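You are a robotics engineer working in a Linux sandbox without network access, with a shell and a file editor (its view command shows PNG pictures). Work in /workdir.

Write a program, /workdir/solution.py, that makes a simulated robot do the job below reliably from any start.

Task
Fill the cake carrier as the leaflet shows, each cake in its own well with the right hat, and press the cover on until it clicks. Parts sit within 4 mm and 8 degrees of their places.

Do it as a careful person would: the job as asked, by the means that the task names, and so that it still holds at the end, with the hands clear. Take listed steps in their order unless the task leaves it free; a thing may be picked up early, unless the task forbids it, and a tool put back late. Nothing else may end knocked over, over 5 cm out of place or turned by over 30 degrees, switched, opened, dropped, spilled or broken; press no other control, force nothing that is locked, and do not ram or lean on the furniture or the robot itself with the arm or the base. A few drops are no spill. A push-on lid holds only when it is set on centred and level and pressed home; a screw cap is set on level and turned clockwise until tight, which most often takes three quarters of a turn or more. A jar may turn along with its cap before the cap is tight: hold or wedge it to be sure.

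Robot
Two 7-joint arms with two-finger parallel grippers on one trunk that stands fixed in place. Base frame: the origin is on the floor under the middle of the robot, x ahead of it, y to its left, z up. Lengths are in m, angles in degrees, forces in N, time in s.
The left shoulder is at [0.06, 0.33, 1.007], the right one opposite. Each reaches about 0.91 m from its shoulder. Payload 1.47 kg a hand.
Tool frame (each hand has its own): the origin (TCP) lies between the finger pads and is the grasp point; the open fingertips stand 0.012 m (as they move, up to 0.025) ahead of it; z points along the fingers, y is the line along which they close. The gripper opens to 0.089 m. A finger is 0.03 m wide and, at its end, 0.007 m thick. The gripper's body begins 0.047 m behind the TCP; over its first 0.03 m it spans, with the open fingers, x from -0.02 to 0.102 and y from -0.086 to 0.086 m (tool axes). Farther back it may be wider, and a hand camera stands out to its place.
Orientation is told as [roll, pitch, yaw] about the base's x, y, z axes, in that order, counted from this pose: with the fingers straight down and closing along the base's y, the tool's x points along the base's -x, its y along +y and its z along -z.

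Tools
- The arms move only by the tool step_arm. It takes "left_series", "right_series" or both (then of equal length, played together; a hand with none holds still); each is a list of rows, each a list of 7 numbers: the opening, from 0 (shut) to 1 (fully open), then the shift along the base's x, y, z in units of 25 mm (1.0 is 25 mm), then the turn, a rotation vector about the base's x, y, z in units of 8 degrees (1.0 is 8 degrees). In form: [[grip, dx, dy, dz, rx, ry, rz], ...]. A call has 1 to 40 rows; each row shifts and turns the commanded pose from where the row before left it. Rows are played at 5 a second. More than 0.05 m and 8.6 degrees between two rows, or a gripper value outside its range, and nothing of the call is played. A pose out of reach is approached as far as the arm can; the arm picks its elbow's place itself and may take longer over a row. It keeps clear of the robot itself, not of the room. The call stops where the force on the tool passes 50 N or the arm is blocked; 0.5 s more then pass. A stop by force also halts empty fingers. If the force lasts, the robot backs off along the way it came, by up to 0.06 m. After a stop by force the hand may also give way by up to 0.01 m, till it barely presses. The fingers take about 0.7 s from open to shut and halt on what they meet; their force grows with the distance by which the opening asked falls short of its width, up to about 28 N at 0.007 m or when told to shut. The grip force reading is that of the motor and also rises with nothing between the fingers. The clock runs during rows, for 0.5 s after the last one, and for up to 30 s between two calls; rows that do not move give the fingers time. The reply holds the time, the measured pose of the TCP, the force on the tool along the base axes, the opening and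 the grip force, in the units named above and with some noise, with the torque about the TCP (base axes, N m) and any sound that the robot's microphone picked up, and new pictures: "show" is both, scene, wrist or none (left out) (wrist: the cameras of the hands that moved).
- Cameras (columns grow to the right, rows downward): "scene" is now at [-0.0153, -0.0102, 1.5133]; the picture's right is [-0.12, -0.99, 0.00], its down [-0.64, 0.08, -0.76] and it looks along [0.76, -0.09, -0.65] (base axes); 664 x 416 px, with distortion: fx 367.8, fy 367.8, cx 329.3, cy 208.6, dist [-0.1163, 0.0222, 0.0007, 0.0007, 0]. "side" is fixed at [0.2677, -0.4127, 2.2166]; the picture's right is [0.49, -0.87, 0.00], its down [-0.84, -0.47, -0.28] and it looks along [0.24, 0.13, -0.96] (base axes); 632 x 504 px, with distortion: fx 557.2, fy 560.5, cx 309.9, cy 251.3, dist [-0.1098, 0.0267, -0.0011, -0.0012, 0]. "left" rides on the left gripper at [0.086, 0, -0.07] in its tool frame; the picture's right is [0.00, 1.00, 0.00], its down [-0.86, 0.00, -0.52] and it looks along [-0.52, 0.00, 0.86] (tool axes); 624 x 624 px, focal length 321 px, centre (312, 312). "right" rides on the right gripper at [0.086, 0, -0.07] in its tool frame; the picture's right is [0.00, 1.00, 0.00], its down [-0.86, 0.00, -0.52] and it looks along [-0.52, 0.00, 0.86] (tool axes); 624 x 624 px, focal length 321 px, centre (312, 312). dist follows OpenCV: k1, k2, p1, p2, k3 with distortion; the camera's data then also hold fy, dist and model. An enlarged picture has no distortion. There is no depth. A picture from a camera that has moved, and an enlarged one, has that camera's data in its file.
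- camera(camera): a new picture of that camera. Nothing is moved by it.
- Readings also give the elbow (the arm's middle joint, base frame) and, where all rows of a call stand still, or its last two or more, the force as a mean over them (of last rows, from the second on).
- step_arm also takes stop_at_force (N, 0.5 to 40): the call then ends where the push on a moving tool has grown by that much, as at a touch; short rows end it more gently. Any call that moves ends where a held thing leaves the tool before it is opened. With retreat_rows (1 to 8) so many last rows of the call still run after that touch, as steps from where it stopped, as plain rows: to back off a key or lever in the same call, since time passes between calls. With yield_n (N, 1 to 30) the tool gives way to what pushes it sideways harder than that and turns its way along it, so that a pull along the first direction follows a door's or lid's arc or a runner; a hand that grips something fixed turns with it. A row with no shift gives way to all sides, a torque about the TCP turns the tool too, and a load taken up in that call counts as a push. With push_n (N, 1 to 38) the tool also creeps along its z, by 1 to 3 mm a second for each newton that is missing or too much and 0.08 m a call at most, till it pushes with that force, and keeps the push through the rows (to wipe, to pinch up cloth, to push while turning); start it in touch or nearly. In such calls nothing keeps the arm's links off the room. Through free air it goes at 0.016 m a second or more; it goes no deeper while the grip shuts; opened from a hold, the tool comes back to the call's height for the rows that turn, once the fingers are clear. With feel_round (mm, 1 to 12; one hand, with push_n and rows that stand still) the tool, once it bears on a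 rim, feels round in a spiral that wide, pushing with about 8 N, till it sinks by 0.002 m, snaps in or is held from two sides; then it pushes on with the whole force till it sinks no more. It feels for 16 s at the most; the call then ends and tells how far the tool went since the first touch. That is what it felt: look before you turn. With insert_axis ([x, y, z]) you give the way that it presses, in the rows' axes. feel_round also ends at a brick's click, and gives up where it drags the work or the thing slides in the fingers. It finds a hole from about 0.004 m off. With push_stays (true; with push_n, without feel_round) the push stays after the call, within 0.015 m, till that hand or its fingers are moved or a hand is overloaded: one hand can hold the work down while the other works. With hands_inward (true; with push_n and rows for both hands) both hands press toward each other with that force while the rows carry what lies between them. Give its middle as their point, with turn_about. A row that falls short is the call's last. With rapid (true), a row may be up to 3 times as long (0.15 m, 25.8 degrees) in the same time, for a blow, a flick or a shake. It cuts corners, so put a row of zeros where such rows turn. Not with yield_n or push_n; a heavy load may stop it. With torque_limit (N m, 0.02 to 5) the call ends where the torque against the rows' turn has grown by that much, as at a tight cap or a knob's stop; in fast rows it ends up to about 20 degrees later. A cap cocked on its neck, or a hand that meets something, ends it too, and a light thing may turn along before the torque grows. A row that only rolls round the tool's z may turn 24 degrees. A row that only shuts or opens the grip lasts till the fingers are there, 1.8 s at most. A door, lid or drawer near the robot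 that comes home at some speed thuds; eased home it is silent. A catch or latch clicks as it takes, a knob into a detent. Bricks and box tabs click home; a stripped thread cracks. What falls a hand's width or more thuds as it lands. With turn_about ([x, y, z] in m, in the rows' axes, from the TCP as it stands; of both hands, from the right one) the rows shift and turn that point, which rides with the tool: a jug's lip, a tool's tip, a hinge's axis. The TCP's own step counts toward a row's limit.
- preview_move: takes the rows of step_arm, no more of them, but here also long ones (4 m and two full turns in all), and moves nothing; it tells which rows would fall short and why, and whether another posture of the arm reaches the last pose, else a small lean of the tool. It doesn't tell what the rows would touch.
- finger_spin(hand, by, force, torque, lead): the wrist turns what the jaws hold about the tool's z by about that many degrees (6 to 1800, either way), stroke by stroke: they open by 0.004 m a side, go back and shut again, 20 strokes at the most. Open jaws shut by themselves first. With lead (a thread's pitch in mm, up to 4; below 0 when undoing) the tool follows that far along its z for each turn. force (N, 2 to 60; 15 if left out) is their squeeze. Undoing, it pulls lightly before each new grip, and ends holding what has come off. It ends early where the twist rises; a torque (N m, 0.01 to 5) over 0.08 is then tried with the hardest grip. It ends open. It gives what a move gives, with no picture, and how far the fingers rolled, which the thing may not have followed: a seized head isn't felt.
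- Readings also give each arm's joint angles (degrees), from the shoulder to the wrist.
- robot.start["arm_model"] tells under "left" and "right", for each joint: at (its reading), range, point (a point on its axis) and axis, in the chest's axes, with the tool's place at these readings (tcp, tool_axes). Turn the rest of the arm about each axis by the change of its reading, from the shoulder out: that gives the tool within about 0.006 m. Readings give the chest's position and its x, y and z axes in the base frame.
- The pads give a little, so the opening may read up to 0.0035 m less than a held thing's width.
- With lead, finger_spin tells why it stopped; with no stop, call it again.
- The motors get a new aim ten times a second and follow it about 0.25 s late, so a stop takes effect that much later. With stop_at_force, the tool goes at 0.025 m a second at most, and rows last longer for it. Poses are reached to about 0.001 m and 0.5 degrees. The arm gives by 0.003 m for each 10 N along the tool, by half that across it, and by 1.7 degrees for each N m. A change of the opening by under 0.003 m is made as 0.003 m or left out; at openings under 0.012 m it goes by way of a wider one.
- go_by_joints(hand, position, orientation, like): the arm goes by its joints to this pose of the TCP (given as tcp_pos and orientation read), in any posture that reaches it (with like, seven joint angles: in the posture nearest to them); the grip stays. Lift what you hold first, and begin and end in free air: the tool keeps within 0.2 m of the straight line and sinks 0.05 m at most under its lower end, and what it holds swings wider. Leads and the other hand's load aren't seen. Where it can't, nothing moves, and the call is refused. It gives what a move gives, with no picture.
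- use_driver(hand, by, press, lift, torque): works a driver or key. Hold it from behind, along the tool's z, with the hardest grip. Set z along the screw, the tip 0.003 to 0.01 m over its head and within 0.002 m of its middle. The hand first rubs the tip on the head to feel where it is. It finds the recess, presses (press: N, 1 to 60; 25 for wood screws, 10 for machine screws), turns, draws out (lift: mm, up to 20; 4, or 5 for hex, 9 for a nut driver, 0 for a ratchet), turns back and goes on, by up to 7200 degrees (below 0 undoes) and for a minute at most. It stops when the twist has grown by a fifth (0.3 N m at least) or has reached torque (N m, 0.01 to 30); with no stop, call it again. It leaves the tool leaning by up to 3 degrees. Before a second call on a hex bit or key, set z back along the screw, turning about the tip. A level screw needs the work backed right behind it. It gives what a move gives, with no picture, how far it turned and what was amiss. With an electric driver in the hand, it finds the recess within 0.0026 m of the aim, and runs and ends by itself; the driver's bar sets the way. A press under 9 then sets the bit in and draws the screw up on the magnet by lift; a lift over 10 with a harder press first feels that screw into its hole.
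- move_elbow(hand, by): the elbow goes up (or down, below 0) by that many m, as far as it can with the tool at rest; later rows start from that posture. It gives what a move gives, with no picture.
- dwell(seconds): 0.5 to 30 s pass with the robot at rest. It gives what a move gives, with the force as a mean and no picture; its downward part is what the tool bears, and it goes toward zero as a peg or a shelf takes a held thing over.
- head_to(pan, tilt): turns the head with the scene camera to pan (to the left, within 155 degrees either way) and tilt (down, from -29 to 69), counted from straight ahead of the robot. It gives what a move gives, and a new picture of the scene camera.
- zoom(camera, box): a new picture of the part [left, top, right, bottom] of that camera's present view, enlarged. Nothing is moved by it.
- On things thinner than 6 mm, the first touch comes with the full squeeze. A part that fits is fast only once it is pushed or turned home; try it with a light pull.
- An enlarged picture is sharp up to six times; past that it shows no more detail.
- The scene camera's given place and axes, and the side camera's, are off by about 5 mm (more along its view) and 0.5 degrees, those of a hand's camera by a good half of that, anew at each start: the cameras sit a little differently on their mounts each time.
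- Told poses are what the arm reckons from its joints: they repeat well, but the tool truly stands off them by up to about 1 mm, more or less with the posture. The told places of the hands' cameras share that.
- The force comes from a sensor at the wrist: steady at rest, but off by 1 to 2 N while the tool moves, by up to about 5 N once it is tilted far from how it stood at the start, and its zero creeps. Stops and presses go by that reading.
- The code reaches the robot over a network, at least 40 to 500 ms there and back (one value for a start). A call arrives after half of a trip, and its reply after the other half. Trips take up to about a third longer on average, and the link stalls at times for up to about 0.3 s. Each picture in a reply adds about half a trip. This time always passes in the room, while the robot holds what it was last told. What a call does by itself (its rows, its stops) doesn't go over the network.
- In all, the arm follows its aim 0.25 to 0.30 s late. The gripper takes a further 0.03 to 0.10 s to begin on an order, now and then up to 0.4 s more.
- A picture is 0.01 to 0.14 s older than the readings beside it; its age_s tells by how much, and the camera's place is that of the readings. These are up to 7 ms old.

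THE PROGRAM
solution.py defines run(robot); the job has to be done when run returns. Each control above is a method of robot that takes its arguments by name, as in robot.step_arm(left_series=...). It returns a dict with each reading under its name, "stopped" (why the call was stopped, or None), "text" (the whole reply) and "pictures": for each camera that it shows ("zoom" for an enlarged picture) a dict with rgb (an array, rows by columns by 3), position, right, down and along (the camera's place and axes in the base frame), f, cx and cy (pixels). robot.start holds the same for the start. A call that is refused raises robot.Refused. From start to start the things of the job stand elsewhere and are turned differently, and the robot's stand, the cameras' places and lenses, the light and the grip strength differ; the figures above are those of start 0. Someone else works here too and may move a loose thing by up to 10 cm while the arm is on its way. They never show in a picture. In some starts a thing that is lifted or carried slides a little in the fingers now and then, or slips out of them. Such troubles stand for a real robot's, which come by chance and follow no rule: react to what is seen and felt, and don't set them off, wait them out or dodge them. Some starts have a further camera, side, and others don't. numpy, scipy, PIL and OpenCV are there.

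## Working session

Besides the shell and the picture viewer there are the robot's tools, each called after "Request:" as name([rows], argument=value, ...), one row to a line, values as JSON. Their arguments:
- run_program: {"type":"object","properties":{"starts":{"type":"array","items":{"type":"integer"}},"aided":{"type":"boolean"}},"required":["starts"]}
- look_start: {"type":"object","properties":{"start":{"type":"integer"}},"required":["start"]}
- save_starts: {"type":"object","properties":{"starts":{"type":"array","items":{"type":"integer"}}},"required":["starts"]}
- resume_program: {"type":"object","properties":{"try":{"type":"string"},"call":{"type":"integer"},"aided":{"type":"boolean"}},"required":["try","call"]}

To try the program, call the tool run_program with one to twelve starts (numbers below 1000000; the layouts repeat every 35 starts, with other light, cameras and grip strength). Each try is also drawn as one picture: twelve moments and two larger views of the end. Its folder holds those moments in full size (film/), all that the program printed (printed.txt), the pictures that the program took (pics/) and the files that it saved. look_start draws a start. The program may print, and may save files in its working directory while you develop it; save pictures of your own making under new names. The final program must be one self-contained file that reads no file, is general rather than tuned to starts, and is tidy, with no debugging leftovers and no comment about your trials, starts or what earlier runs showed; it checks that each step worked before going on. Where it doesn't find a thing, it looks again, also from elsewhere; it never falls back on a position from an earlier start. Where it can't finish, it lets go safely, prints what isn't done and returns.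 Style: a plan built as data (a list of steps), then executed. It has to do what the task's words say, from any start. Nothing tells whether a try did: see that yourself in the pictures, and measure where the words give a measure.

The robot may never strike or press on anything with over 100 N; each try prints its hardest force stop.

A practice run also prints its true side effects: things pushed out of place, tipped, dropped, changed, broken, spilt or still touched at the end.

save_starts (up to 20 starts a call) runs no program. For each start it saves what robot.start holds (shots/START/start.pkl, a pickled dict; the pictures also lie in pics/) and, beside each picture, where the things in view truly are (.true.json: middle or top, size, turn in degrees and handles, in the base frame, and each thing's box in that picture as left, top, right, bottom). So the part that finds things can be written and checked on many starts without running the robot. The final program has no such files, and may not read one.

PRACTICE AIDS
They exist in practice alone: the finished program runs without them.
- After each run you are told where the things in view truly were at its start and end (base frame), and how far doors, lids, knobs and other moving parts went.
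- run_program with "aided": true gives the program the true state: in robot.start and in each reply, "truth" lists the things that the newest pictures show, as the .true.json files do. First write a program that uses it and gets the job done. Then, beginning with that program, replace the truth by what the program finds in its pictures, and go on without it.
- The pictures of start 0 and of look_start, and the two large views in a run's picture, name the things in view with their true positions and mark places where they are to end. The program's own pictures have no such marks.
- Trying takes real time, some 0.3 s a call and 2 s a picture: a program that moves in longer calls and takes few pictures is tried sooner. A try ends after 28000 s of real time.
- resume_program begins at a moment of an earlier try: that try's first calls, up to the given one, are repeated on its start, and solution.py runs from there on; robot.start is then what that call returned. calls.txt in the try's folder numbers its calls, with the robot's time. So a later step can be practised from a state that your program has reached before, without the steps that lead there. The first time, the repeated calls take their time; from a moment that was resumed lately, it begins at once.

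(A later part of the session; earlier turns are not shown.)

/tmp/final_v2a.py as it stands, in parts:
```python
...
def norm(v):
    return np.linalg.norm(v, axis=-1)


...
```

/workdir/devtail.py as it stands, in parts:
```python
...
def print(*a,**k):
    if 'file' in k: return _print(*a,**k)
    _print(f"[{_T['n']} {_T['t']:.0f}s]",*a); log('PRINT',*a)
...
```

Request:
run_program(starts=[1424,1425,1426,1427,1428,1429,1430,1431,1432,1433,1434,1452])

```text
start 1424: the program ran to its end; ended at 856 s after 423 calls; force stops 0; side effects: none; picture: runs/065_start1424/film.png
truly, at the start (base frame, m): teal carrier base middle [0.581, 0.036, 0.751], turned -87.0 degrees; white six well insert middle [0.666, 0.357, 0.761], turned -86.0 degrees; lemon bite cake middle [0.497, 0.289, 0.767], turned 68.0 degrees; blue hat pick middle [0.467, -0.398, 0.75], turned -66.0 degrees; red velvet bite cake middle [0.411, 0.423, 0.767], turned 57.0 degrees; green hat pick middle [0.51, -0.454, 0.751], turned 66.0 degrees; chocolate bite cake middle [0.532, 0.446, 0.767], turned 1.0 degrees; pink hat pick middle [0.406, 0.067, 0.751], turned 51.0 degrees; chocolate bite cake middle [0.553, 0.214, 0.767], turned 3.0 degrees; pink hat pick middle [0.411, -0.049, 0.75], turned 102.0 degrees; red velvet bite cake middle [0.4, 0.229, 0.766], turned -116.0 degrees; green hat pick middle [0.441, -0.376, 0.75], turned -84.0 degrees; lemon bite cake middle [0.388, 0.307, 0.765], turned -178.0 degrees; blue hat pick middle [0.423, -0.102, 0.751], turned 95.0 degrees; clear carrier cover middle [0.729, -0.317, 0.811], turned 48.0 degrees; small baking sheet middle [0.478, 0.314, 0.742], turned -86.0 degrees
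truly, at the end (base frame, m): teal carrier base middle [0.585, 0.04, 0.751], turned -87.0 degrees; white six well insert middle [0.585, 0.04, 0.765], turned -87.0 degrees; lemon bite cake middle [0.628, -0.034, 0.767], turned 30.0 degrees; blue hat pick middle [0.628, -0.034, 0.806], turned 50.0 degrees; red velvet bite cake middle [0.626, 0.041, 0.767], turned 31.0 degrees; green hat pick middle [0.626, 0.041, 0.806], turned 44.0 degrees; chocolate bite cake middle [0.621, 0.117, 0.767], turned -70.0 degrees; pink hat pick middle [0.549, -0.039, 0.806], turned -38.0 degrees; chocolate bite cake middle [0.549, -0.039, 0.767], turned 0.0 degrees; pink hat pick middle [0.622, 0.117, 0.806], turned -136.0 degrees; red velvet bite cake middle [0.545, 0.037, 0.767], turned -88.0 degrees; green hat pick middle [0.545, 0.037, 0.806], turned 118.0 degrees; lemon bite cake middle [0.542, 0.114, 0.767], turned -144.0 degrees; blue hat pick middle [0.542, 0.114, 0.806], turned -108.0 degrees; clear carrier cover middle [0.585, 0.04, 0.815], turned 93.0 degrees; pick block middle [0.505, -0.281, 0.752], turned -86.0 degrees
The carrier is filled and its cover has clicked home.

start 1425: the program ran to its end; ended at 890 s after 491 calls; force stops 0; side effects: none; picture: runs/065_start1425/film.png
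truly, at the start (base frame, m): teal carrier base middle [0.648, -0.144, 0.751], turned 101.0 degrees; white six well insert middle [0.707, 0.16, 0.761], turned -97.0 degrees; lemon bite cake middle [0.558, 0.164, 0.767], turned -22.0 degrees; blue hat pick middle [0.498, -0.344, 0.759], turned 75.0 degrees; red velvet bite cake middle [0.464, 0.299, 0.767], turned 43.0 degrees; green hat pick middle [0.399, -0.484, 0.75], turned -158.0 degrees; chocolate bite cake middle [0.572, 0.33, 0.763], turned -104.0 degrees; pink hat pick middle [0.719, -0.315, 0.75], turned -25.0 degrees; chocolate bite cake middle [0.538, 0.085, 0.767], turned -93.0 degrees; pink hat pick middle [0.38, -0.176, 0.75], turned -148.0 degrees; red velvet bite cake middle [0.451, 0.031, 0.766], turned -66.0 degrees; green hat pick middle [0.429, -0.64, 0.751], turned -11.0 degrees; lemon bite cake middle [0.418, 0.176, 0.766], turned 144.0 degrees; blue hat pick middle [0.49, -0.492, 0.759], turned 152.0 degrees; clear carrier cover middle [0.684, -0.508, 0.811], turned 164.0 degrees; small baking sheet middle [0.502, 0.175, 0.742], turned -93.0 degrees
truly, at the end (base frame, m): teal carrier base middle [0.65, -0.144, 0.751], turned 101.0 degrees; white six well insert middle [0.65, -0.145, 0.765], turned -78.0 degrees; lemon bite cake middle [0.704, -0.212, 0.767], turned -103.0 degrees; blue hat pick middle [0.704, -0.212, 0.806], turned -102.0 degrees; red velvet bite cake middle [0.611, -0.153, 0.767], turned 54.0 degrees; green hat pick middle [0.61, -0.152, 0.806], turned -85.0 degrees; chocolate bite cake middle [0.673, -0.062, 0.767], turned -153.0 degrees; pink hat pick middle [0.626, -0.229, 0.806], turned -8.0 degrees; chocolate bite cake middle [0.626, -0.228, 0.767], turned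 -143.0 degrees; pink hat pick middle [0.673, -0.062, 0.806], turned 129.0 degrees; red velvet bite cake middle [0.689, -0.137, 0.767], turned -114.0 degrees; green hat pick middle [0.689, -0.138, 0.806], turned 2.0 degrees; lemon bite cake middle [0.596, -0.078, 0.767], turned 152.0 degrees; blue hat pick middle [0.596, -0.079, 0.806], turned -104.0 degrees; clear carrier cover middle [0.65, -0.144, 0.815], turned -79.0 degrees; pick block middle [0.452, -0.418, 0.752], turned -93.0 degrees
The carrier is filled and its cover has clicked home.

start 1426: the program ran to its end; ended at 1017 s after 495 calls; force stops 0; side effects: none; picture: runs/065_start1426/film.png
truly, at the start (base frame, m): teal carrier base middle [0.596, -0.136, 0.751], turned -95.0 degrees; white six well insert middle [0.752, 0.216, 0.761], turned 106.0 degrees; lemon bite cake middle [0.581, 0.162, 0.767], turned -96.0 degrees; blue hat pick middle [0.542, -0.649, 0.751], turned -136.0 degrees; red velvet bite cake middle [0.499, 0.318, 0.766], turned 48.0 degrees; green hat pick middle [0.418, -0.665, 0.751], turned 63.0 degrees; chocolate bite cake middle [0.591, 0.249, 0.767], turned -96.0 degrees; pink hat pick middle [0.791, -0.237, 0.75], turned -93.0 degrees; chocolate bite cake middle [0.572, 0.074, 0.767], turned -96.0 degrees; pink hat pick middle [0.469, -0.201, 0.75], turned 158.0 degrees; red velvet bite cake middle [0.466, 0.033, 0.766], turned 41.0 degrees; green hat pick middle [0.401, -0.346, 0.751], turned 36.0 degrees; lemon bite cake middle [0.478, 0.161, 0.767], turned -13.0 degrees; blue hat pick middle [0.388, -0.531, 0.75], turned -22.0 degrees; clear carrier cover middle [0.67, -0.472, 0.811], turned 150.0 degrees; small baking sheet middle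 [0.54, 0.166, 0.742], turned -96.0 degrees
truly, at the end (base frame, m): teal carrier base middle [0.596, -0.135, 0.751], turned -95.0 degrees; white six well insert middle [0.595, -0.136, 0.765], turned 85.0 degrees; lemon bite cake middle [0.629, -0.215, 0.767], turned -100.0 degrees; blue hat pick middle [0.628, -0.216, 0.806], turned 0.0 degrees; red velvet bite cake middle [0.556, -0.133, 0.767], turned 33.0 degrees; green hat pick middle [0.634, -0.14, 0.806], turned 25.0 degrees; chocolate bite cake middle [0.641, -0.064, 0.767], turned -153.0 degrees; pink hat pick middle [0.641, -0.065, 0.806], turned -53.0 degrees; chocolate bite cake middle [0.549, -0.209, 0.767], turned -164.0 degrees; pink hat pick middle [0.549, -0.209, 0.806], turned 9.0 degrees; red velvet bite cake middle [0.634, -0.14, 0.767], turned -18.0 degrees; green hat pick middle [0.555, -0.134, 0.806], turned 42.0 degrees; lemon bite cake middle [0.561, -0.058, 0.767], turned 29.0 degrees; blue hat pick middle [0.561, -0.057, 0.806], turned -64.0 degrees; clear carrier cover middle [0.596, -0.135, 0.815], turned -95.0 degrees; pick block middle [0.461, -0.424, 0.752], turned -96.0 degrees
The carrier is filled and its cover has clicked home.

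start 1427: the program ran to its end; ended at 863 s after 452 calls; force stops 0; side effects: none; picture: runs/065_start1427/film.png
truly, at the start (base frame, m): teal carrier base middle [0.576, -0.074, 0.751], turned -87.0 degrees; white six well insert middle [0.692, 0.32, 0.761], turned 168.0 degrees; lemon bite cake middle [0.494, 0.21, 0.767], turned -91.0 degrees; blue hat pick middle [0.523, -0.584, 0.75], turned 174.0 degrees; red velvet bite cake middle [0.42, 0.318, 0.767], turned -23.0 degrees; green hat pick middle [0.377, -0.56, 0.75], turned 96.0 degrees; chocolate bite cake middle [0.495, 0.298, 0.767], turned -91.0 degrees; pink hat pick middle [0.429, -0.362, 0.759], turned -19.0 degrees; chocolate bite cake middle [0.654, 0.156, 0.763], turned -4.0 degrees; pink hat pick middle [0.43, -0.034, 0.751], turned -97.0 degrees; red velvet bite cake middle [0.411, 0.071, 0.766], turned -13.0 degrees; green hat pick middle [0.461, -0.115, 0.751], turned -47.0 degrees; lemon bite cake middle [0.412, 0.211, 0.767], turned -91.0 degrees; blue hat pick middle [0.4, -0.182, 0.75], turned 52.0 degrees; clear carrier cover middle [0.716, -0.367, 0.811], turned -171.0 degrees; small baking sheet middle [0.453, 0.211, 0.742], turned -91.0 degrees
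truly, at the end (base frame, m): teal carrier base middle [0.579, -0.07, 0.751], turned -87.0 degrees; white six well insert middle [0.579, -0.07, 0.765], turned 93.0 degrees; lemon bite cake middle [0.624, -0.144, 0.767], turned -124.0 degrees; blue hat pick middle [0.624, -0.144, 0.806], turned -23.0 degrees; red velvet bite cake middle [0.54, -0.071, 0.767], turned -9.0 degrees; green hat pick middle [0.621, -0.067, 0.806], turned 10.0 degrees; chocolate bite cake middle [0.616, 0.007, 0.767], turned -150.0 degrees; pink hat pick middle [0.617, 0.008, 0.806], turned 0.0 degrees; chocolate bite cake middle [0.544, -0.148, 0.767], turned -13.0 degrees; pink hat pick middle [0.544, -0.148, 0.806], turned 14.0 degrees; red velvet bite cake middle [0.62, -0.067, 0.767], turned -61.0 degrees; green hat pick middle [0.54, -0.071, 0.806], turned -132.0 degrees; lemon bite cake middle [0.536, 0.004, 0.767], turned -53.0 degrees; blue hat pick middle [0.537, 0.004, 0.806], turned -63.0 degrees; clear carrier cover middle [0.579, -0.07, 0.815], turned -87.0 degrees; pick block middle [0.478, -0.409, 0.752], turned -84.0 degrees
The carrier is filled and its cover has clicked home.

start 1428: the program ran to its end; ended at 807 s after 457 calls; force stops 0; side effects: none; picture: runs/065_start1428/film.png
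truly, at the start (base frame, m): teal carrier base middle [0.75, -0.114, 0.751], turned -93.0 degrees; white six well insert middle [0.776, 0.144, 0.761], turned 88.0 degrees; lemon bite cake middle [0.644, 0.199, 0.767], turned -93.0 degrees; blue hat pick middle [0.508, -0.543, 0.75], turned 128.0 degrees; red velvet bite cake middle [0.563, 0.426, 0.763], turned 64.0 degrees; green hat pick middle [0.565, -0.186, 0.75], turned 62.0 degrees; chocolate bite cake middle [0.653, 0.331, 0.767], turned 54.0 degrees; pink hat pick middle [0.524, -0.223, 0.751], turned 170.0 degrees; chocolate bite cake middle [0.622, 0.087, 0.767], turned -56.0 degrees; pink hat pick middle [0.69, -0.478, 0.751], turned -137.0 degrees; red velvet bite cake middle [0.513, 0.113, 0.766], turned -131.0 degrees; green hat pick middle [0.506, -0.522, 0.759], turned -92.0 degrees; lemon bite cake middle [0.562, 0.204, 0.767], turned -93.0 degrees; blue hat pick middle [0.679, -0.266, 0.75], turned 26.0 degrees; clear carrier cover middle [0.891, -0.413, 0.811], turned 100.0 degrees; pick block middle [0.579, -0.414, 0.752], turned -91.0 degrees
truly, at the end (base frame, m): teal carrier base middle [0.751, -0.113, 0.751], turned -93.0 degrees; white six well insert middle [0.752, -0.114, 0.765], turned 87.0 degrees; lemon bite cake middle [0.788, -0.192, 0.767], turned -106.0 degrees; blue hat pick middle [0.788, -0.192, 0.806], turned -150.0 degrees; red velvet bite cake middle [0.712, -0.112, 0.767], turned 17.0 degrees; green hat pick middle [0.711, -0.112, 0.806], turned -51.0 degrees; chocolate bite cake middle [0.796, -0.04, 0.767], turned 5.0 degrees; pink hat pick middle [0.796, -0.04, 0.806], turned -60.0 degrees; chocolate bite cake middle [0.709, -0.187, 0.767], turned -56.0 degrees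; pink hat pick middle [0.708, -0.187, 0.806], turned -59.0 degrees; red velvet bite cake middle [0.793, -0.116, 0.767], turned -167.0 degrees; green hat pick middle [0.794, -0.116, 0.806], turned 6.0 degrees; lemon bite cake middle [0.716, -0.036, 0.767], turned -113.0 degrees; blue hat pick middle [0.716, -0.036, 0.806], turned -63.0 degrees; clear carrier cover middle [0.751, -0.113, 0.815], turned -93.0 degrees; pick block middle [0.579, -0.414, 0.752], turned -91.0 degrees
The carrier is filled and its cover has clicked home.

start 1429: the program ran to its end; ended at 1180 s after 601 calls; force stops 0; side effects: none; picture: runs/065_start1429/film.png
truly, at the start (base frame, m): teal carrier base middle [0.591, 0.033, 0.751], turned 2.0 degrees; white six well insert middle [0.611, 0.322, 0.761], turned -84.0 degrees; lemon bite cake middle [0.437, 0.356, 0.767], turned -85.0 degrees; blue hat pick middle [0.59, -0.302, 0.751], turned -39.0 degrees; red velvet bite cake middle [0.348, 0.437, 0.767], turned -85.0 degrees; green hat pick middle [0.54, -0.118, 0.751], turned 77.0 degrees; chocolate bite cake middle [0.423, 0.453, 0.767], turned 35.0 degrees; pink hat pick middle [0.422, -0.075, 0.75], turned -131.0 degrees; chocolate bite cake middle [0.48, 0.183, 0.763], turned 117.0 degrees; pink hat pick middle [0.393, -0.016, 0.75], turned 110.0 degrees; red velvet bite cake middle [0.373, 0.152, 0.763], turned -95.0 degrees; green hat pick middle [0.411, -0.215, 0.751], turned 171.0 degrees; lemon bite cake middle [0.355, 0.349, 0.767], turned -85.0 degrees; blue hat pick middle [0.528, -0.225, 0.75], turned 94.0 degrees; clear carrier cover middle [0.712, -0.329, 0.811], turned -86.0 degrees; small baking sheet middle [0.396, 0.353, 0.742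], turned -85.0 degrees
truly, at the end (base frame, m): teal carrier base middle [0.592, 0.038, 0.751], turned 2.0 degrees; white six well insert middle [0.591, 0.038, 0.765], turned -177.0 degrees; lemon bite cake middle [0.664, 0.08, 0.767], turned -151.0 degrees; blue hat pick middle [0.517, -0.006, 0.806], turned -128.0 degrees; red velvet bite cake middle [0.59, 0.077, 0.767], turned 170.0 degrees; green hat pick middle [0.59, 0.077, 0.806], turned -108.0 degrees; chocolate bite cake middle [0.514, 0.075, 0.767], turned 48.0 degrees; pink hat pick middle [0.671, 0.001, 0.806], turned 41.0 degrees; chocolate bite cake middle [0.67, 0.001, 0.767], turned 104.0 degrees; pink hat pick middle [0.514, 0.075, 0.806], turned -48.0 degrees; red velvet bite cake middle [0.593, -0.001, 0.767], turned -77.0 degrees; green hat pick middle [0.593, -0.001, 0.806], turned 29.0 degrees; lemon bite cake middle [0.518, -0.006, 0.767], turned -133.0 degrees; blue hat pick middle [0.664, 0.079, 0.806], turned 70.0 degrees; clear carrier cover middle [0.592, 0.038, 0.815], turned 2.0 degrees; small baking sheet middle [0.396, 0.353, 0.742], turned -85.0 degrees
the left arm stopped (left hand): the held thing left the tool; the commanded pose is now the measured one
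the left arm stopped (left hand): the held thing left the tool; the commanded pose is now the measured one
the cover slipped out of the fingers
The carrier is filled and its cover has clicked home.

start 1430: the program ran to its end; ended at 1041 s after 524 calls; force stops 0; side effects: none; picture: runs/065_start1430/film.png
truly, at the start (base frame, m): teal carrier base middle [0.643, -0.106, 0.751], turned -18.0 degrees; white six well insert middle [0.738, 0.192, 0.761], turned -92.0 degrees; lemon bite cake middle [0.622, 0.208, 0.767], turned -1.0 degrees; blue hat pick middle [0.441, -0.401, 0.75], turned 116.0 degrees; red velvet bite cake middle [0.502, 0.388, 0.763], turned -158.0 degrees; green hat pick middle [0.649, -0.252, 0.751], turned -77.0 degrees; chocolate bite cake middle [0.611, 0.355, 0.765], turned -72.0 degrees; pink hat pick middle [0.458, -0.302, 0.75], turned 136.0 degrees; chocolate bite cake middle [0.591, 0.114, 0.767], turned -92.0 degrees; pink hat pick middle [0.585, -0.499, 0.75], turned 177.0 degrees; red velvet bite cake middle [0.509, 0.116, 0.767], turned -92.0 degrees; green hat pick middle [0.618, -0.387, 0.751], turned -111.0 degrees; lemon bite cake middle [0.477, 0.225, 0.766], turned -161.0 degrees; blue hat pick middle [0.476, -0.581, 0.75], turned 23.0 degrees; clear carrier cover middle [0.762, -0.454, 0.811], turned 54.0 degrees; small baking sheet middle [0.553, 0.203, 0.742], turned -92.0 degrees
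truly, at the end (base frame, m): teal carrier base middle [0.647, -0.104, 0.751], turned -18.0 degrees; white six well insert middle [0.647, -0.103, 0.765], turned 162.0 degrees; lemon bite cake middle [0.733, -0.089, 0.767], turned -45.0 degrees; blue hat pick middle [0.734, -0.089, 0.806], turned -15.0 degrees; red velvet bite cake middle [0.66, -0.065, 0.767], turned 98.0 degrees; green hat pick middle [0.661, -0.065, 0.806], turned -143.0 degrees; chocolate bite cake middle [0.588, -0.042, 0.767], turned -80.0 degrees; pink hat pick middle [0.708, -0.165, 0.806], turned 5.0 degrees; chocolate bite cake middle [0.707, -0.164, 0.767], turned -111.0 degrees; pink hat pick middle [0.588, -0.042, 0.806], turned -143.0 degrees; red velvet bite cake middle [0.635, -0.14, 0.767], turned -70.0 degrees; green hat pick middle [0.635, -0.14, 0.806], turned -51.0 degrees; lemon bite cake middle [0.562, -0.118, 0.767], turned 159.0 degrees; blue hat pick middle [0.562, -0.117, 0.806], turned 12.0 degrees; clear carrier cover middle [0.647, -0.104, 0.815], turned -18.0 degrees; pick block middle [0.52, -0.391, 0.752], turned -92.0 degrees
the grip on the insert missed
The carrier is filled and its cover has clicked home.

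start 1431: the program ran to its end; ended at 965 s after 507 calls; force stops 0; side effects: none; picture: runs/065_start1431/film.png
truly, at the start (base frame, m): teal carrier base middle [0.703, 0.103, 0.751], turned 38.0 degrees; white six well insert middle [0.715, 0.397, 0.761], turned -80.0 degrees; lemon bite cake middle [0.563, 0.383, 0.767], turned -83.0 degrees; blue hat pick middle [0.533, -0.249, 0.756], turned -133.0 degrees; red velvet bite cake middle [0.433, 0.451, 0.766], turned 83.0 degrees; green hat pick middle [0.532, -0.068, 0.75], turned -103.0 degrees; chocolate bite cake middle [0.553, 0.47, 0.767], turned -83.0 degrees; pink hat pick middle [0.489, -0.076, 0.75], turned -176.0 degrees; chocolate bite cake middle [0.587, 0.297, 0.767], turned 64.0 degrees; pink hat pick middle [0.619, -0.081, 0.751], turned 18.0 degrees; red velvet bite cake middle [0.471, 0.301, 0.767], turned -157.0 degrees; green hat pick middle [0.679, -0.373, 0.75], turned -146.0 degrees; lemon bite cake middle [0.482, 0.373, 0.767], turned -83.0 degrees; blue hat pick middle [0.63, -0.423, 0.751], turned -65.0 degrees; clear carrier cover middle [0.811, -0.234, 0.811], turned 112.0 degrees; pick block middle [0.577, -0.215, 0.752], turned -83.0 degrees
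truly, at the end (base frame, m): teal carrier base middle [0.707, 0.106, 0.751], turned 38.0 degrees; white six well insert middle [0.707, 0.106, 0.765], turned -142.0 degrees; lemon bite cake middle [0.742, 0.185, 0.767], turned -106.0 degrees; blue hat pick middle [0.672, 0.027, 0.806], turned -70.0 degrees; red velvet bite cake middle [0.683, 0.138, 0.767], turned 14.0 degrees; green hat pick middle [0.683, 0.138, 0.806], turned -67.0 degrees; chocolate bite cake middle [0.623, 0.091, 0.767], turned -170.0 degrees; pink hat pick middle [0.623, 0.091, 0.806], turned -62.0 degrees; chocolate bite cake middle [0.791, 0.122, 0.767], turned 64.0 degrees; pink hat pick middle [0.791, 0.122, 0.806], turned -104.0 degrees; red velvet bite cake middle [0.731, 0.075, 0.767], turned 110.0 degrees; green hat pick middle [0.731, 0.075, 0.806], turned -130.0 degrees; lemon bite cake middle [0.671, 0.028, 0.767], turned -88.0 degrees; blue hat pick middle [0.741, 0.185, 0.806], turned -86.0 degrees; clear carrier cover middle [0.707, 0.106, 0.815], turned -142.0 degrees; small baking sheet middle [0.523, 0.378, 0.742], turned -83.0 degrees
The carrier is filled and its cover has clicked home.

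start 1432: the program ran to its end; ended at 1130 s after 558 calls; force stops 0; side effects: none; picture: runs/065_start1432/film.png
truly, at the start (base frame, m): teal carrier base middle [0.691, -0.023, 0.751], turned 9.0 degrees; white six well insert middle [0.669, 0.227, 0.761], turned -88.0 degrees; lemon bite cake middle [0.525, 0.289, 0.767], turned -87.0 degrees; blue hat pick middle [0.488, -0.389, 0.759], turned -19.0 degrees; red velvet bite cake middle [0.419, 0.391, 0.767], turned -119.0 degrees; green hat pick middle [0.445, -0.209, 0.75], turned -154.0 degrees; chocolate bite cake middle [0.543, 0.397, 0.767], turned -11.0 degrees; pink hat pick middle [0.615, -0.336, 0.751], turned 117.0 degrees; chocolate bite cake middle [0.53, 0.214, 0.767], turned 53.0 degrees; pink hat pick middle [0.545, -0.509, 0.751], turned 26.0 degrees; red velvet bite cake middle [0.432, 0.133, 0.765], turned -170.0 degrees; green hat pick middle [0.589, -0.257, 0.75], turned 56.0 degrees; lemon bite cake middle [0.443, 0.285, 0.767], turned -87.0 degrees; blue hat pick middle [0.635, -0.197, 0.75], turned -124.0 degrees; clear carrier cover middle [0.827, -0.383, 0.811], turned 72.0 degrees; pick block middle [0.525, -0.33, 0.752], turned -85.0 degrees
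truly, at the end (base frame, m): teal carrier base middle [0.693, -0.02, 0.751], turned 9.0 degrees; white six well insert middle [0.694, -0.02, 0.765], turned 9.0 degrees; lemon bite cake middle [0.763, 0.031, 0.767], turned -120.0 degrees; blue hat pick middle [0.764, 0.031, 0.806], turned 5.0 degrees; red velvet bite cake middle [0.688, 0.019, 0.767], turned 166.0 degrees; green hat pick middle [0.687, 0.019, 0.806], turned 114.0 degrees; chocolate bite cake middle [0.614, 0.007, 0.767], turned -63.0 degrees; pink hat pick middle [0.613, 0.006, 0.806], turned -49.0 degrees; chocolate bite cake middle [0.776, -0.048, 0.767], turned 45.0 degrees; pink hat pick middle [0.776, -0.048, 0.806], turned -96.0 degrees; red velvet bite cake middle [0.7, -0.059, 0.767], turned -140.0 degrees; green hat pick middle [0.7, -0.058, 0.806], turned -163.0 degrees; lemon bite cake middle [0.625, -0.072, 0.767], turned -122.0 degrees; blue hat pick middle [0.625, -0.072, 0.806], turned 12.0 degrees; clear carrier cover middle [0.693, -0.02, 0.815], turned -171.0 degrees; pick block middle [0.525, -0.33, 0.752], turned -85.0 degrees
the lemon cake is not where it was
the right arm stopped (right hand): the held thing left the tool; the commanded pose is now the measured one
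The carrier is filled and its cover has clicked home.

start 1433: the program ran to its end; ended at 1366 s after 762 calls; force stops 0; side effects: none; picture: runs/065_start1433/film.png
truly, at the start (base frame, m): teal carrier base middle [0.719, -0.006, 0.751], turned -93.0 degrees; white six well insert middle [0.735, 0.403, 0.761], turned -86.0 degrees; lemon bite cake middle [0.604, 0.291, 0.767], turned -87.0 degrees; blue hat pick middle [0.637, -0.349, 0.75], turned 134.0 degrees; red velvet bite cake middle [0.594, 0.514, 0.763], turned 140.0 degrees; green hat pick middle [0.657, -0.383, 0.751], turned 80.0 degrees; chocolate bite cake middle [0.599, 0.378, 0.767], turned -87.0 degrees; pink hat pick middle [0.525, -0.323, 0.759], turned -125.0 degrees; chocolate bite cake middle [0.593, 0.199, 0.767], turned 1.0 degrees; pink hat pick middle [0.588, -0.12, 0.751], turned -167.0 degrees; red velvet bite cake middle [0.515, 0.177, 0.767], turned 91.0 degrees; green hat pick middle [0.525, -0.052, 0.751], turned 139.0 degrees; lemon bite cake middle [0.522, 0.286, 0.767], turned -87.0 degrees; blue hat pick middle [0.72, -0.231, 0.75], turned -165.0 degrees; clear carrier cover middle [0.814, -0.34, 0.811], turned 0.0 degrees; small baking sheet middle [0.563, 0.288, 0.742], turned -87.0 degrees
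truly, at the end (base frame, m): teal carrier base middle [0.717, -0.003, 0.751], turned -93.0 degrees; white six well insert middle [0.716, -0.002, 0.765], turned 87.0 degrees; lemon bite cake middle [0.751, -0.079, 0.767], turned -127.0 degrees; blue hat pick middle [0.68, 0.075, 0.806], turned -15.0 degrees; red velvet bite cake middle [0.676, 0.0, 0.767], turned 92.0 degrees; green hat pick middle [0.676, 0.0, 0.806], turned -167.0 degrees; chocolate bite cake middle [0.673, -0.077, 0.767], turned -133.0 degrees; pink hat pick middle [0.672, -0.077, 0.806], turned -129.0 degrees; chocolate bite cake middle [0.761, 0.072, 0.767], turned -31.0 degrees; pink hat pick middle [0.76, 0.073, 0.806], turned 6.0 degrees; red velvet bite cake middle [0.756, -0.006, 0.767], turned 46.0 degrees; green hat pick middle [0.757, -0.006, 0.806], turned -95.0 degrees; lemon bite cake middle [0.68, 0.076, 0.767], turned -127.0 degrees; blue hat pick middle [0.751, -0.08, 0.806], turned -129.0 degrees; clear carrier cover middle [0.717, -0.003, 0.815], turned 87.0 degrees; pick block middle [0.567, -0.332, 0.752], turned -88.0 degrees
the grip on the insert missed
the blue hat slipped out of the fingers
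the blue hat slipped out of the fingers
the right arm stopped (right hand): the held thing left the tool; the commanded pose is now the measured one
the right arm stopped (right hand): the held thing left the tool; the commanded pose is now the measured one
The carrier is filled and its cover has clicked home.

start 1434: the program ran to its end; ended at 766 s after 447 calls; force stops 0; side effects: none; picture: runs/065_start1434/film.png
truly, at the start (base frame, m): teal carrier base middle [0.575, 0.082, 0.751], turned -109.0 degrees; white six well insert middle [0.617, 0.379, 0.761], turned -100.0 degrees; lemon bite cake middle [0.491, 0.399, 0.767], turned 85.0 degrees; blue hat pick middle [0.521, -0.438, 0.751], turned -162.0 degrees; red velvet bite cake middle [0.41, 0.493, 0.767], turned -180.0 degrees; green hat pick middle [0.546, -0.392, 0.751], turned 65.0 degrees; chocolate bite cake middle [0.478, 0.5, 0.767], turned -94.0 degrees; pink hat pick middle [0.424, 0.099, 0.75], turned -46.0 degrees; chocolate bite cake middle [0.465, 0.324, 0.767], turned -94.0 degrees; pink hat pick middle [0.356, 0.054, 0.75], turned 13.0 degrees; red velvet bite cake middle [0.36, 0.187, 0.763], turned -73.0 degrees; green hat pick middle [0.384, 0.126, 0.75], turned -67.0 degrees; lemon bite cake middle [0.39, 0.418, 0.767], turned -94.0 degrees; blue hat pick middle [0.472, -0.294, 0.751], turned 3.0 degrees; clear carrier cover middle [0.541, -0.174, 0.811], turned 169.0 degrees; small baking sheet middle [0.431, 0.415, 0.742], turned -94.0 degrees
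truly, at the end (base frame, m): teal carrier base middle [0.577, 0.083, 0.751], turned -109.0 degrees; white six well insert middle [0.576, 0.083, 0.765], turned -109.0 degrees; lemon bite cake middle [0.589, -0.002, 0.767], turned 10.0 degrees; blue hat pick middle [0.562, 0.166, 0.806], turned -42.0 degrees; red velvet bite cake middle [0.615, 0.069, 0.767], turned 158.0 degrees; green hat pick middle [0.615, 0.069, 0.806], turned 19.0 degrees; chocolate bite cake middle [0.638, 0.142, 0.767], turned -107.0 degrees; pink hat pick middle [0.514, 0.022, 0.806], turned -108.0 degrees; chocolate bite cake middle [0.514, 0.023, 0.767], turned -135.0 degrees; pink hat pick middle [0.637, 0.141, 0.806], turned -99.0 degrees; red velvet bite cake middle [0.538, 0.095, 0.767], turned -60.0 degrees; green hat pick middle [0.538, 0.095, 0.806], turned 36.0 degrees; lemon bite cake middle [0.562, 0.167, 0.767], turned -103.0 degrees; blue hat pick middle [0.589, -0.003, 0.806], turned -92.0 degrees; clear carrier cover middle [0.577, 0.083, 0.815], turned -109.0 degrees; small baking sheet middle [0.431, 0.415, 0.742], turned -94.0 degrees
The carrier is filled and its cover has clicked home.

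start 1452: the program ran to its end; ended at 1446 s after 733 calls; force stops 0; side effects: none; picture: runs/065_start1452/film.png
truly, at the start (base frame, m): teal carrier base middle [0.717, -0.179, 0.751], turned 92.0 degrees; white six well insert middle [0.796, 0.117, 0.761], turned -91.0 degrees; lemon bite cake middle [0.648, 0.153, 0.767], turned -93.0 degrees; blue hat pick middle [0.49, -0.36, 0.751], turned 112.0 degrees; red velvet bite cake middle [0.554, 0.267, 0.767], turned -95.0 degrees; green hat pick middle [0.555, -0.298, 0.751], turned 152.0 degrees; chocolate bite cake middle [0.635, 0.259, 0.767], turned -122.0 degrees; pink hat pick middle [0.615, -0.588, 0.78], turned 163.0 degrees; chocolate bite cake middle [0.659, 0.037, 0.767], turned 142.0 degrees; pink hat pick middle [0.521, -0.638, 0.751], turned -125.0 degrees; red velvet bite cake middle [0.55, 0.038, 0.767], turned 23.0 degrees; green hat pick middle [0.561, -0.248, 0.75], turned 38.0 degrees; lemon bite cake middle [0.53, 0.155, 0.766], turned 68.0 degrees; blue hat pick middle [0.599, -0.446, 0.78], turned 1.0 degrees; clear carrier cover middle [0.843, -0.502, 0.811], turned 161.0 degrees; small baking sheet middle [0.607, 0.155, 0.742], turned -93.0 degrees
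truly, at the end (base frame, m): teal carrier base middle [0.718, -0.179, 0.751], turned 92.0 degrees; white six well insert middle [0.718, -0.178, 0.765], turned -88.0 degrees; lemon bite cake middle [0.762, -0.253, 0.767], turned 171.0 degrees; blue hat pick middle [0.676, -0.104, 0.806], turned -53.0 degrees; red velvet bite cake middle [0.678, -0.18, 0.767], turned -107.0 degrees; green hat pick middle [0.759, -0.177, 0.806], turned -38.0 degrees; chocolate bite cake middle [0.755, -0.101, 0.767], turned -167.0 degrees; pink hat pick middle [0.681, -0.256, 0.806], turned 24.0 degrees; chocolate bite cake middle [0.681, -0.256, 0.767], turned 64.0 degrees; pink hat pick middle [0.755, -0.101, 0.806], turned -139.0 degrees; red velvet bite cake middle [0.759, -0.177, 0.767], turned -10.0 degrees; green hat pick middle [0.678, -0.18, 0.806], turned 33.0 degrees; lemon bite cake middle [0.676, -0.104, 0.767], turned 83.0 degrees; blue hat pick middle [0.762, -0.254, 0.806], turned 17.0 degrees; clear carrier cover middle [0.718, -0.179, 0.815], turned -88.0 degrees; pick block middle [0.6, -0.471, 0.752], turned -87.0 degrees
there is no way to take the pink hat
there is no way to take the pink hat
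the pink hat is not where it was
The carrier is filled and its cover has clicked home.
```

```bash
cd /workdir; ls runs/065_start1429 runs/065_start1429/film; cat runs/065_start1433/printed.txt; md5sum solution.py; grep -il "thud" runs/065_start*/calls.txt; grep -c -i click runs/065_start*/calls.txt; tail -5 runs/065_start1429/calls.txt | cut -c1-300
```

```text
runs/065_start1429:
calls.txt
film
film.png
pics
printed.txt
solution.py

runs/065_start1429/film:
00_0s.png
01_47s.png
02_97s.png
03_127s.png
04_182s.png
05_267s.png
06_387s.png
07_554s.png
08_764s.png
09_898s.png
10_1052s.png
11_1180s.png
the grip on the insert missed
the blue hat slipped out of the fingers
the blue hat slipped out of the fingers
the right arm stopped (right hand): the held thing left the tool; the commanded pose is now the measured one
the right arm stopped (right hand): the held thing left the tool; the commanded pose is now the measured one
The carrier is filled and its cover has clicked home.
de9dbdfcfe5bdbe14520c6df9659352d  solution.py
runs/065_start1424/calls.txt:0
runs/065_start1425/calls.txt:0
runs/065_start1426/calls.txt:0
runs/065_start1427/calls.txt:0
runs/065_start1428/calls.txt:0
runs/065_start1429/calls.txt:0
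runs/065_start1430/calls.txt:0
runs/065_start1431/calls.txt:0
runs/065_start1432/calls.txt:0
runs/065_start1433/calls.txt:0
runs/065_start1434/calls.txt:0
runs/065_start1452/calls.txt:0
597 1170.0 s step_arm
598 1171.5 s step_arm
599 1174.7 s step_arm
600 1177.6 s go_by_joints
601 1180.2 s step_arm
```

View /workdir/runs/065_start1429/film.png

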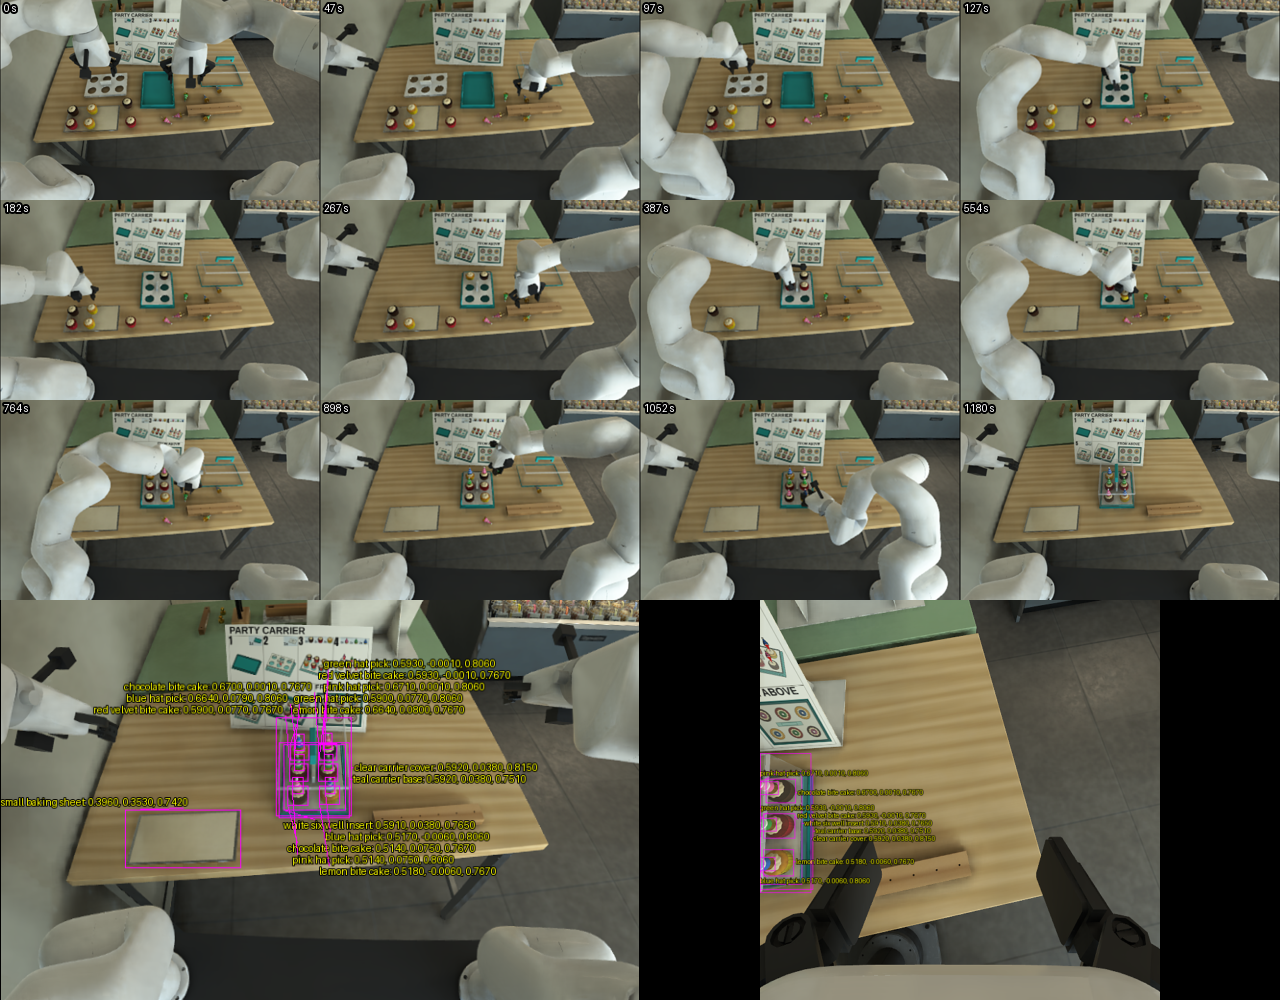

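```bash
cd /workdir && cat > /tmp/chk65.py <<'P'
import numpy as np
# base(x,y,yaw), insert(x,y,yaw), cover(x,y,yaw), lemon, blue, red, green, choc, pink  (mm)
D={
1424:((585,40,-87),(585,40,-87),(585,40,93),[(628,-34),(542,114)],[(628,-34),(542,114)],[(626,41),(545,37)],[(626,41),(545,37)],[(621,117),(549,-39)],[(549,-39),(622,117)]),
1425:((650,-144,101),(650,-145,-78),(650,-144,-79),[(704,-212),(596,-78)],[(704,-212),(596,-79)],[(611,-153),(689,-137)],[(610,-152),(689,-138)],[(673,-62),(626,-228)],[(626,-229),(673,-62)]),
1426:((596,-135,-95),(595,-136,85),(596,-135,-95),[(629,-215),(561,-58)],[(628,-216),(561,-57)],[(556,-133),(634,-140)],[(634,-140),(555,-134)],[(641,-64),(549,-209)],[(641,-65),(549,-209)]),
1427:((579,-70,-87),(579,-70,93),(579,-70,-87),[(624,-144),(536,4)],[(624,-144),(537,4)],[(540,-71),(620,-67)],[(621,-67),(540,-71)],[(616,7),(544,-148)],[(617,8),(544,-148)]),
1428:((751,-113,-93),(752,-114,87),(751,-113,-93),[(788,-192),(716,-36)],[(788,-192),(716,-36)],[(712,-112),(793,-116)],[(711,-112),(794,-116)],[(796,-40),(709,-187)],[(796,-40),(708,-187)]),
1429:((592,38,2),(591,38,-177),(592,38,2),[(664,80),(518,-6)],[(517,-6),(664,79)],[(590,77),(593,-1)],[(590,77),(593,-1)],[(514,75),(670,1)],[(671,1),(514,75)]),
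1430:((647,-104,-18),(647,-103,162),(647,-104,-18),[(733,-89),(562,-118)],[(734,-89),(562,-117)],[(660,-65),(635,-140)],[(661,-65),(635,-140)],[(588,-42),(707,-164)],[(708,-165),(588,-42)]),
1431:((707,106,38),(707,106,-142),(707,106,-142),[(742,185),(671,28)],[(672,27),(741,185)],[(683,138),(731,75)],[(683,138),(731,75)],[(623,91),(791,122)],[(623,91),(791,122)]),
1432:((693,-20,9),(694,-20,9),(693,-20,-171),[(763,31),(625,-72)],[(764,31),(625,-72)],[(688,19),(700,-59)],[(687,19),(700,-58)],[(614,7),(776,-48)],[(613,6),(776,-48)]),
1433:((717,-3,-93),(716,-2,87),(717,-3,87),[(751,-79),(680,76)],[(680,75),(751,-80)],[(676,0),(756,-6)],[(676,0),(757,-6)],[(673,-77),(761,72)],[(672,-77),(760,73)]),
1434:((577,83,-109),(576,83,-109),(577,83,-109),[(589,-2),(562,167)],[(562,166),(589,-3)],[(615,69),(538,95)],[(615,69),(538,95)],[(638,142),(514,23)],[(514,22),(637,141)]),
1452:((718,-179,92),(718,-178,-88),(718,-179,-88),[(762,-253),(676,-104)],[(676,-104),(762,-254)],[(678,-180),(759,-177)],[(759,-177),(678,-180)],[(755,-101),(681,-256)],[(681,-256),(755,-101)]),
}
for s,(b,i,c,*p) in D.items():
    a=np.radians(b[2]); R=np.array([[np.cos(a),np.sin(a)],[-np.sin(a),np.cos(a)]])
    want=[(76,40),(76,40),(0,40),(0,40),(76,-40),(76,-40)]
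    worst=0
    for pts,w in zip(p,want):
        q=[R@(np.array(x)-b[:2]) for x in pts]; w=np.array(w)
        worst=max(worst,min(max(np.linalg.norm(q[0]-k*w),np.linalg.norm(q[1]+k*w)) for k in(1,-1)))
    f=lambda t:(round(float(np.hypot(t[0]-b[0],t[1]-b[1])),1),(t[2]-b[2]+90)%180-90)
    print(s,'worst cake/hat mm',round(worst,1),'insert',f(i),'cover',f(c))
P
python /tmp/chk65.py
python - <<'P'
import glob
from PIL import Image,ImageDraw
ds=sorted(glob.glob('/workdir/runs/065_start*'))
w,h=500,313
o=Image.new('RGB',(w*3,h*4))
for k,d in enumerate(ds):
    f=sorted(glob.glob(d+'/film/*.png'))[-1]
    im=Image.open(f).convert('RGB').resize((w,h)); ImageDraw.Draw(im).text((4,4),d[-4:],fill=(255,0,0))
    o.paste(im,(k%3*w,k//3*h))
o.save('/tmp/ends65.png')
P
```

```text
1424 worst cake/hat mm 1.5 insert (0.0, 0) cover (0.0, 0)
1425 worst cake/hat mm 2.9 insert (1.0, 1) cover (0.0, 0)
1426 worst cake/hat mm 2.8 insert (1.4, 0) cover (0.0, 0)
1427 worst cake/hat mm 2.2 insert (0.0, 0) cover (0.0, 0)
1428 worst cake/hat mm 3.2 insert (1.4, 0) cover (0.0, 0)
1429 worst cake/hat mm 3.0 insert (1.0, 1) cover (0.0, 0)
1430 worst cake/hat mm 2.4 insert (1.0, 0) cover (0.0, 0)
1431 worst cake/hat mm 1.4 insert (0.0, 0) cover (0.0, 0)
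1432 worst cake/hat mm 2.4 insert (1.0, 0) cover (0.0, 0)
1433 worst cake/hat mm 2.8 insert (1.4, 0) cover (0.0, 0)
1434 worst cake/hat mm 2.7 insert (1.0, 0) cover (0.0, 0)
1452 worst cake/hat mm 1.5 insert (1.0, 0) cover (0.0, 0)
```

View /tmp/ends65.png

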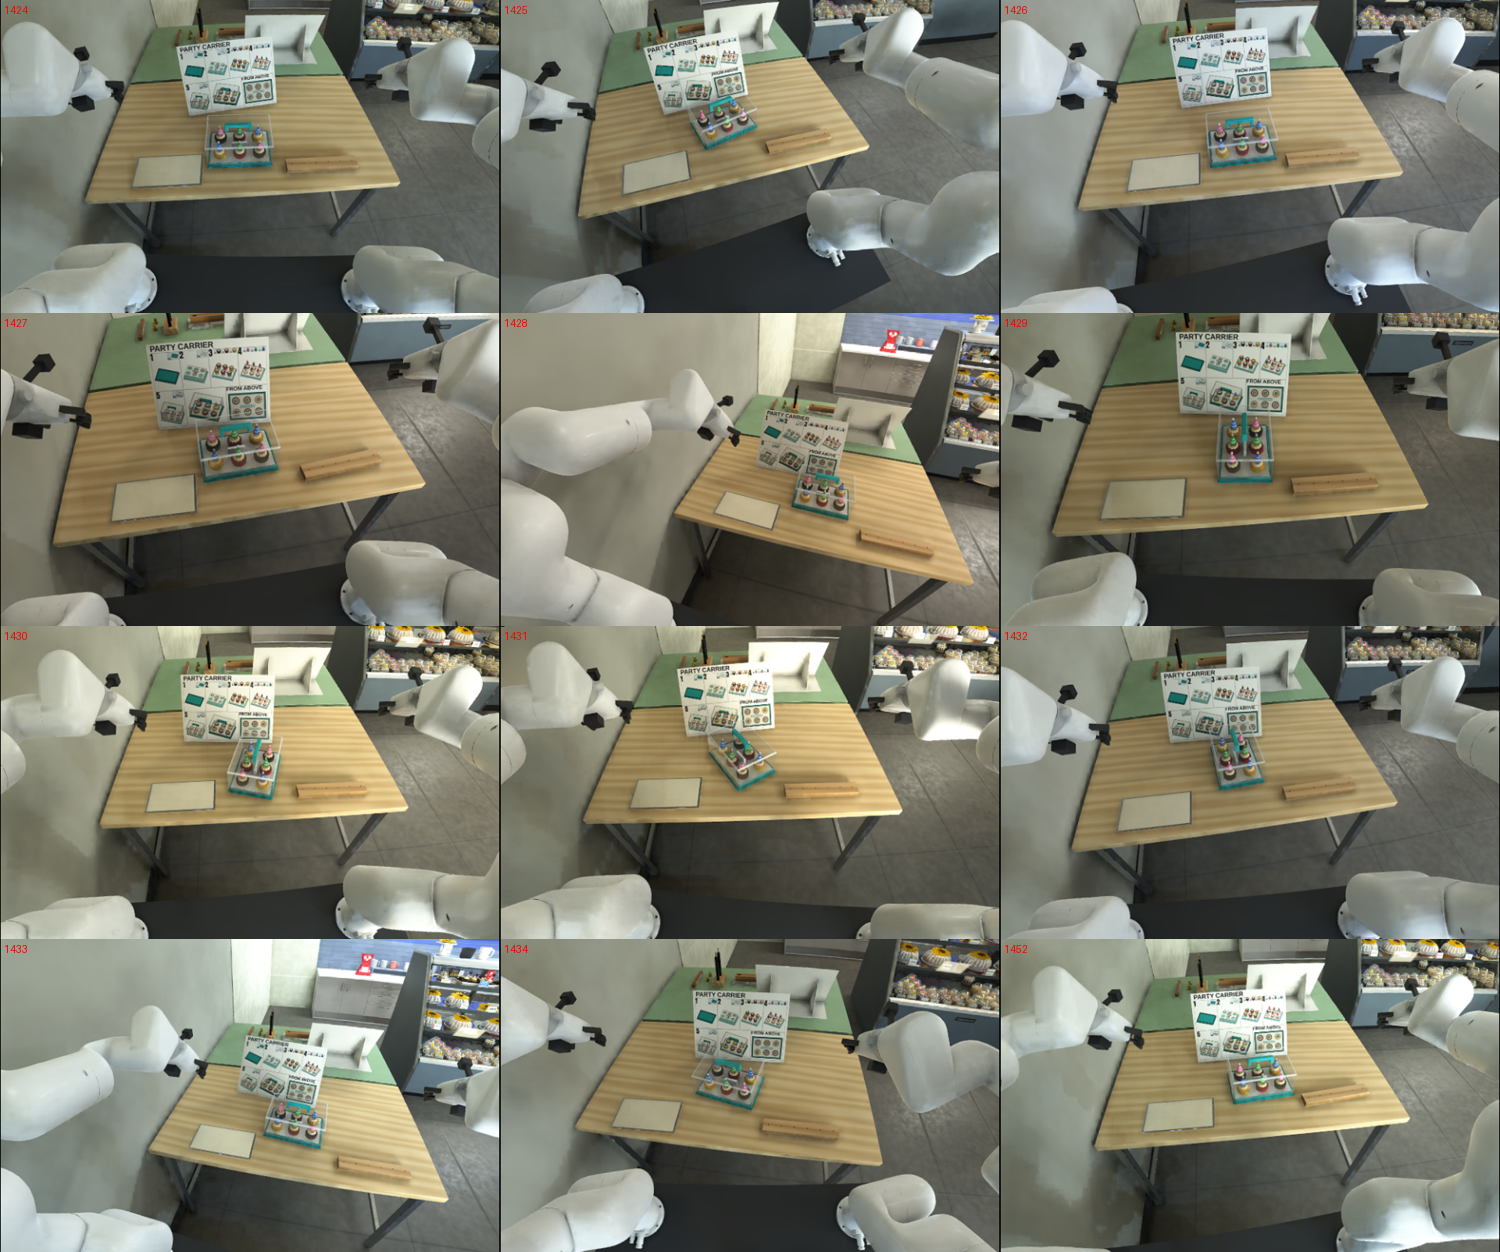

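```bash
cd /workdir && cmp solution.py runs/065_start1452/solution.py && echo same; grep -n "^import\|^from" solution.py; grep -n -i "debug\|todo\|trial\|earlier run\|start [0-9]\|\blog(" solution.py; grep -n "print(" solution.py; python -m pyflakes solution.py 2>/dev/null; tail -42 solution.py
```

```text
same
5:import copy
6:import functools
7:import itertools
8:from dataclasses import dataclass, field, replace
10:import cv2
11:import numpy as np
12:from scipy.spatial.transform import Rotation
102:# Ranges of log(red / green), of log(blue / green) and of brightness, and the softness of the first two.
130:    return (within(np.log(r / g), redness, soft) * within(np.log(b / g), blueness, soft)
588:        seen = np.log(colours(np.vstack([ring(r, 0) for r in radii]) + well).mean(0) / paper)
1965:                    print(trouble)
1991:                print(trouble)
1996:        print("Not in place:", ", ".join(map(str, job.undone() + job.displaced())) or "everything")
1998:        print("The carrier is filled and its cover has clicked home.")
            places = [load.origin] + self.room.spots(load.thing, load.origin.pose[:3, 3])[:300]
            places = (place for place in places
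                      if self.room.reach(load.hand, load.thing, load.grip, place, True).cost < np.inf)
            for place in itertools.islice(places, 3):
                try:
                    self.release(self.set_down(place))
                    break
                except Trouble as trouble:
                    print(trouble)
        if self.load:
            hand = self.load.hand
            above = shift(z=max(TABLE_Z + 0.12 - hand.pose[2, 3], 0)) @ hand.pose
            if self.holding():
                hand.line(shift(z=-0.25) @ hand.pose, 0.002, stop_at_force=3)
            self.earlier.insert(0, self.load.thing.at(planar(*hand.pose[:2, 3], 0)))
            self.release(above)
        for hand in sorted(self.hands.values(), key=lambda hand: hand.parked):
            self.park(hand)


def align(thing, like):
    """The thing, which looks the same from both ends, told by the pose that is nearer to an earlier one."""
    poses = thing.pose @ symmetries(2)
    thing.pose = poses[angle(poses, like).argmin()]
    return thing


def run(robot):
    job, fewest, tries = Job(robot), np.inf, 0
    while fewest and tries < TRIES:
        for task in (job.work, job.let_go):
            try:
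                task()
            except (Trouble, robot.Refused) as trouble:
                print(trouble)
        tries += 1
        if job.plan and len(job.undone()) < fewest:
            fewest, tries = len(job.undone()), 0
    if fewest or job.displaced():
        print("Not in place:", ", ".join(map(str, job.undone() + job.displaced())) or "everything")
    else:
        print("The carrier is filled and its cover has clicked home.")
```

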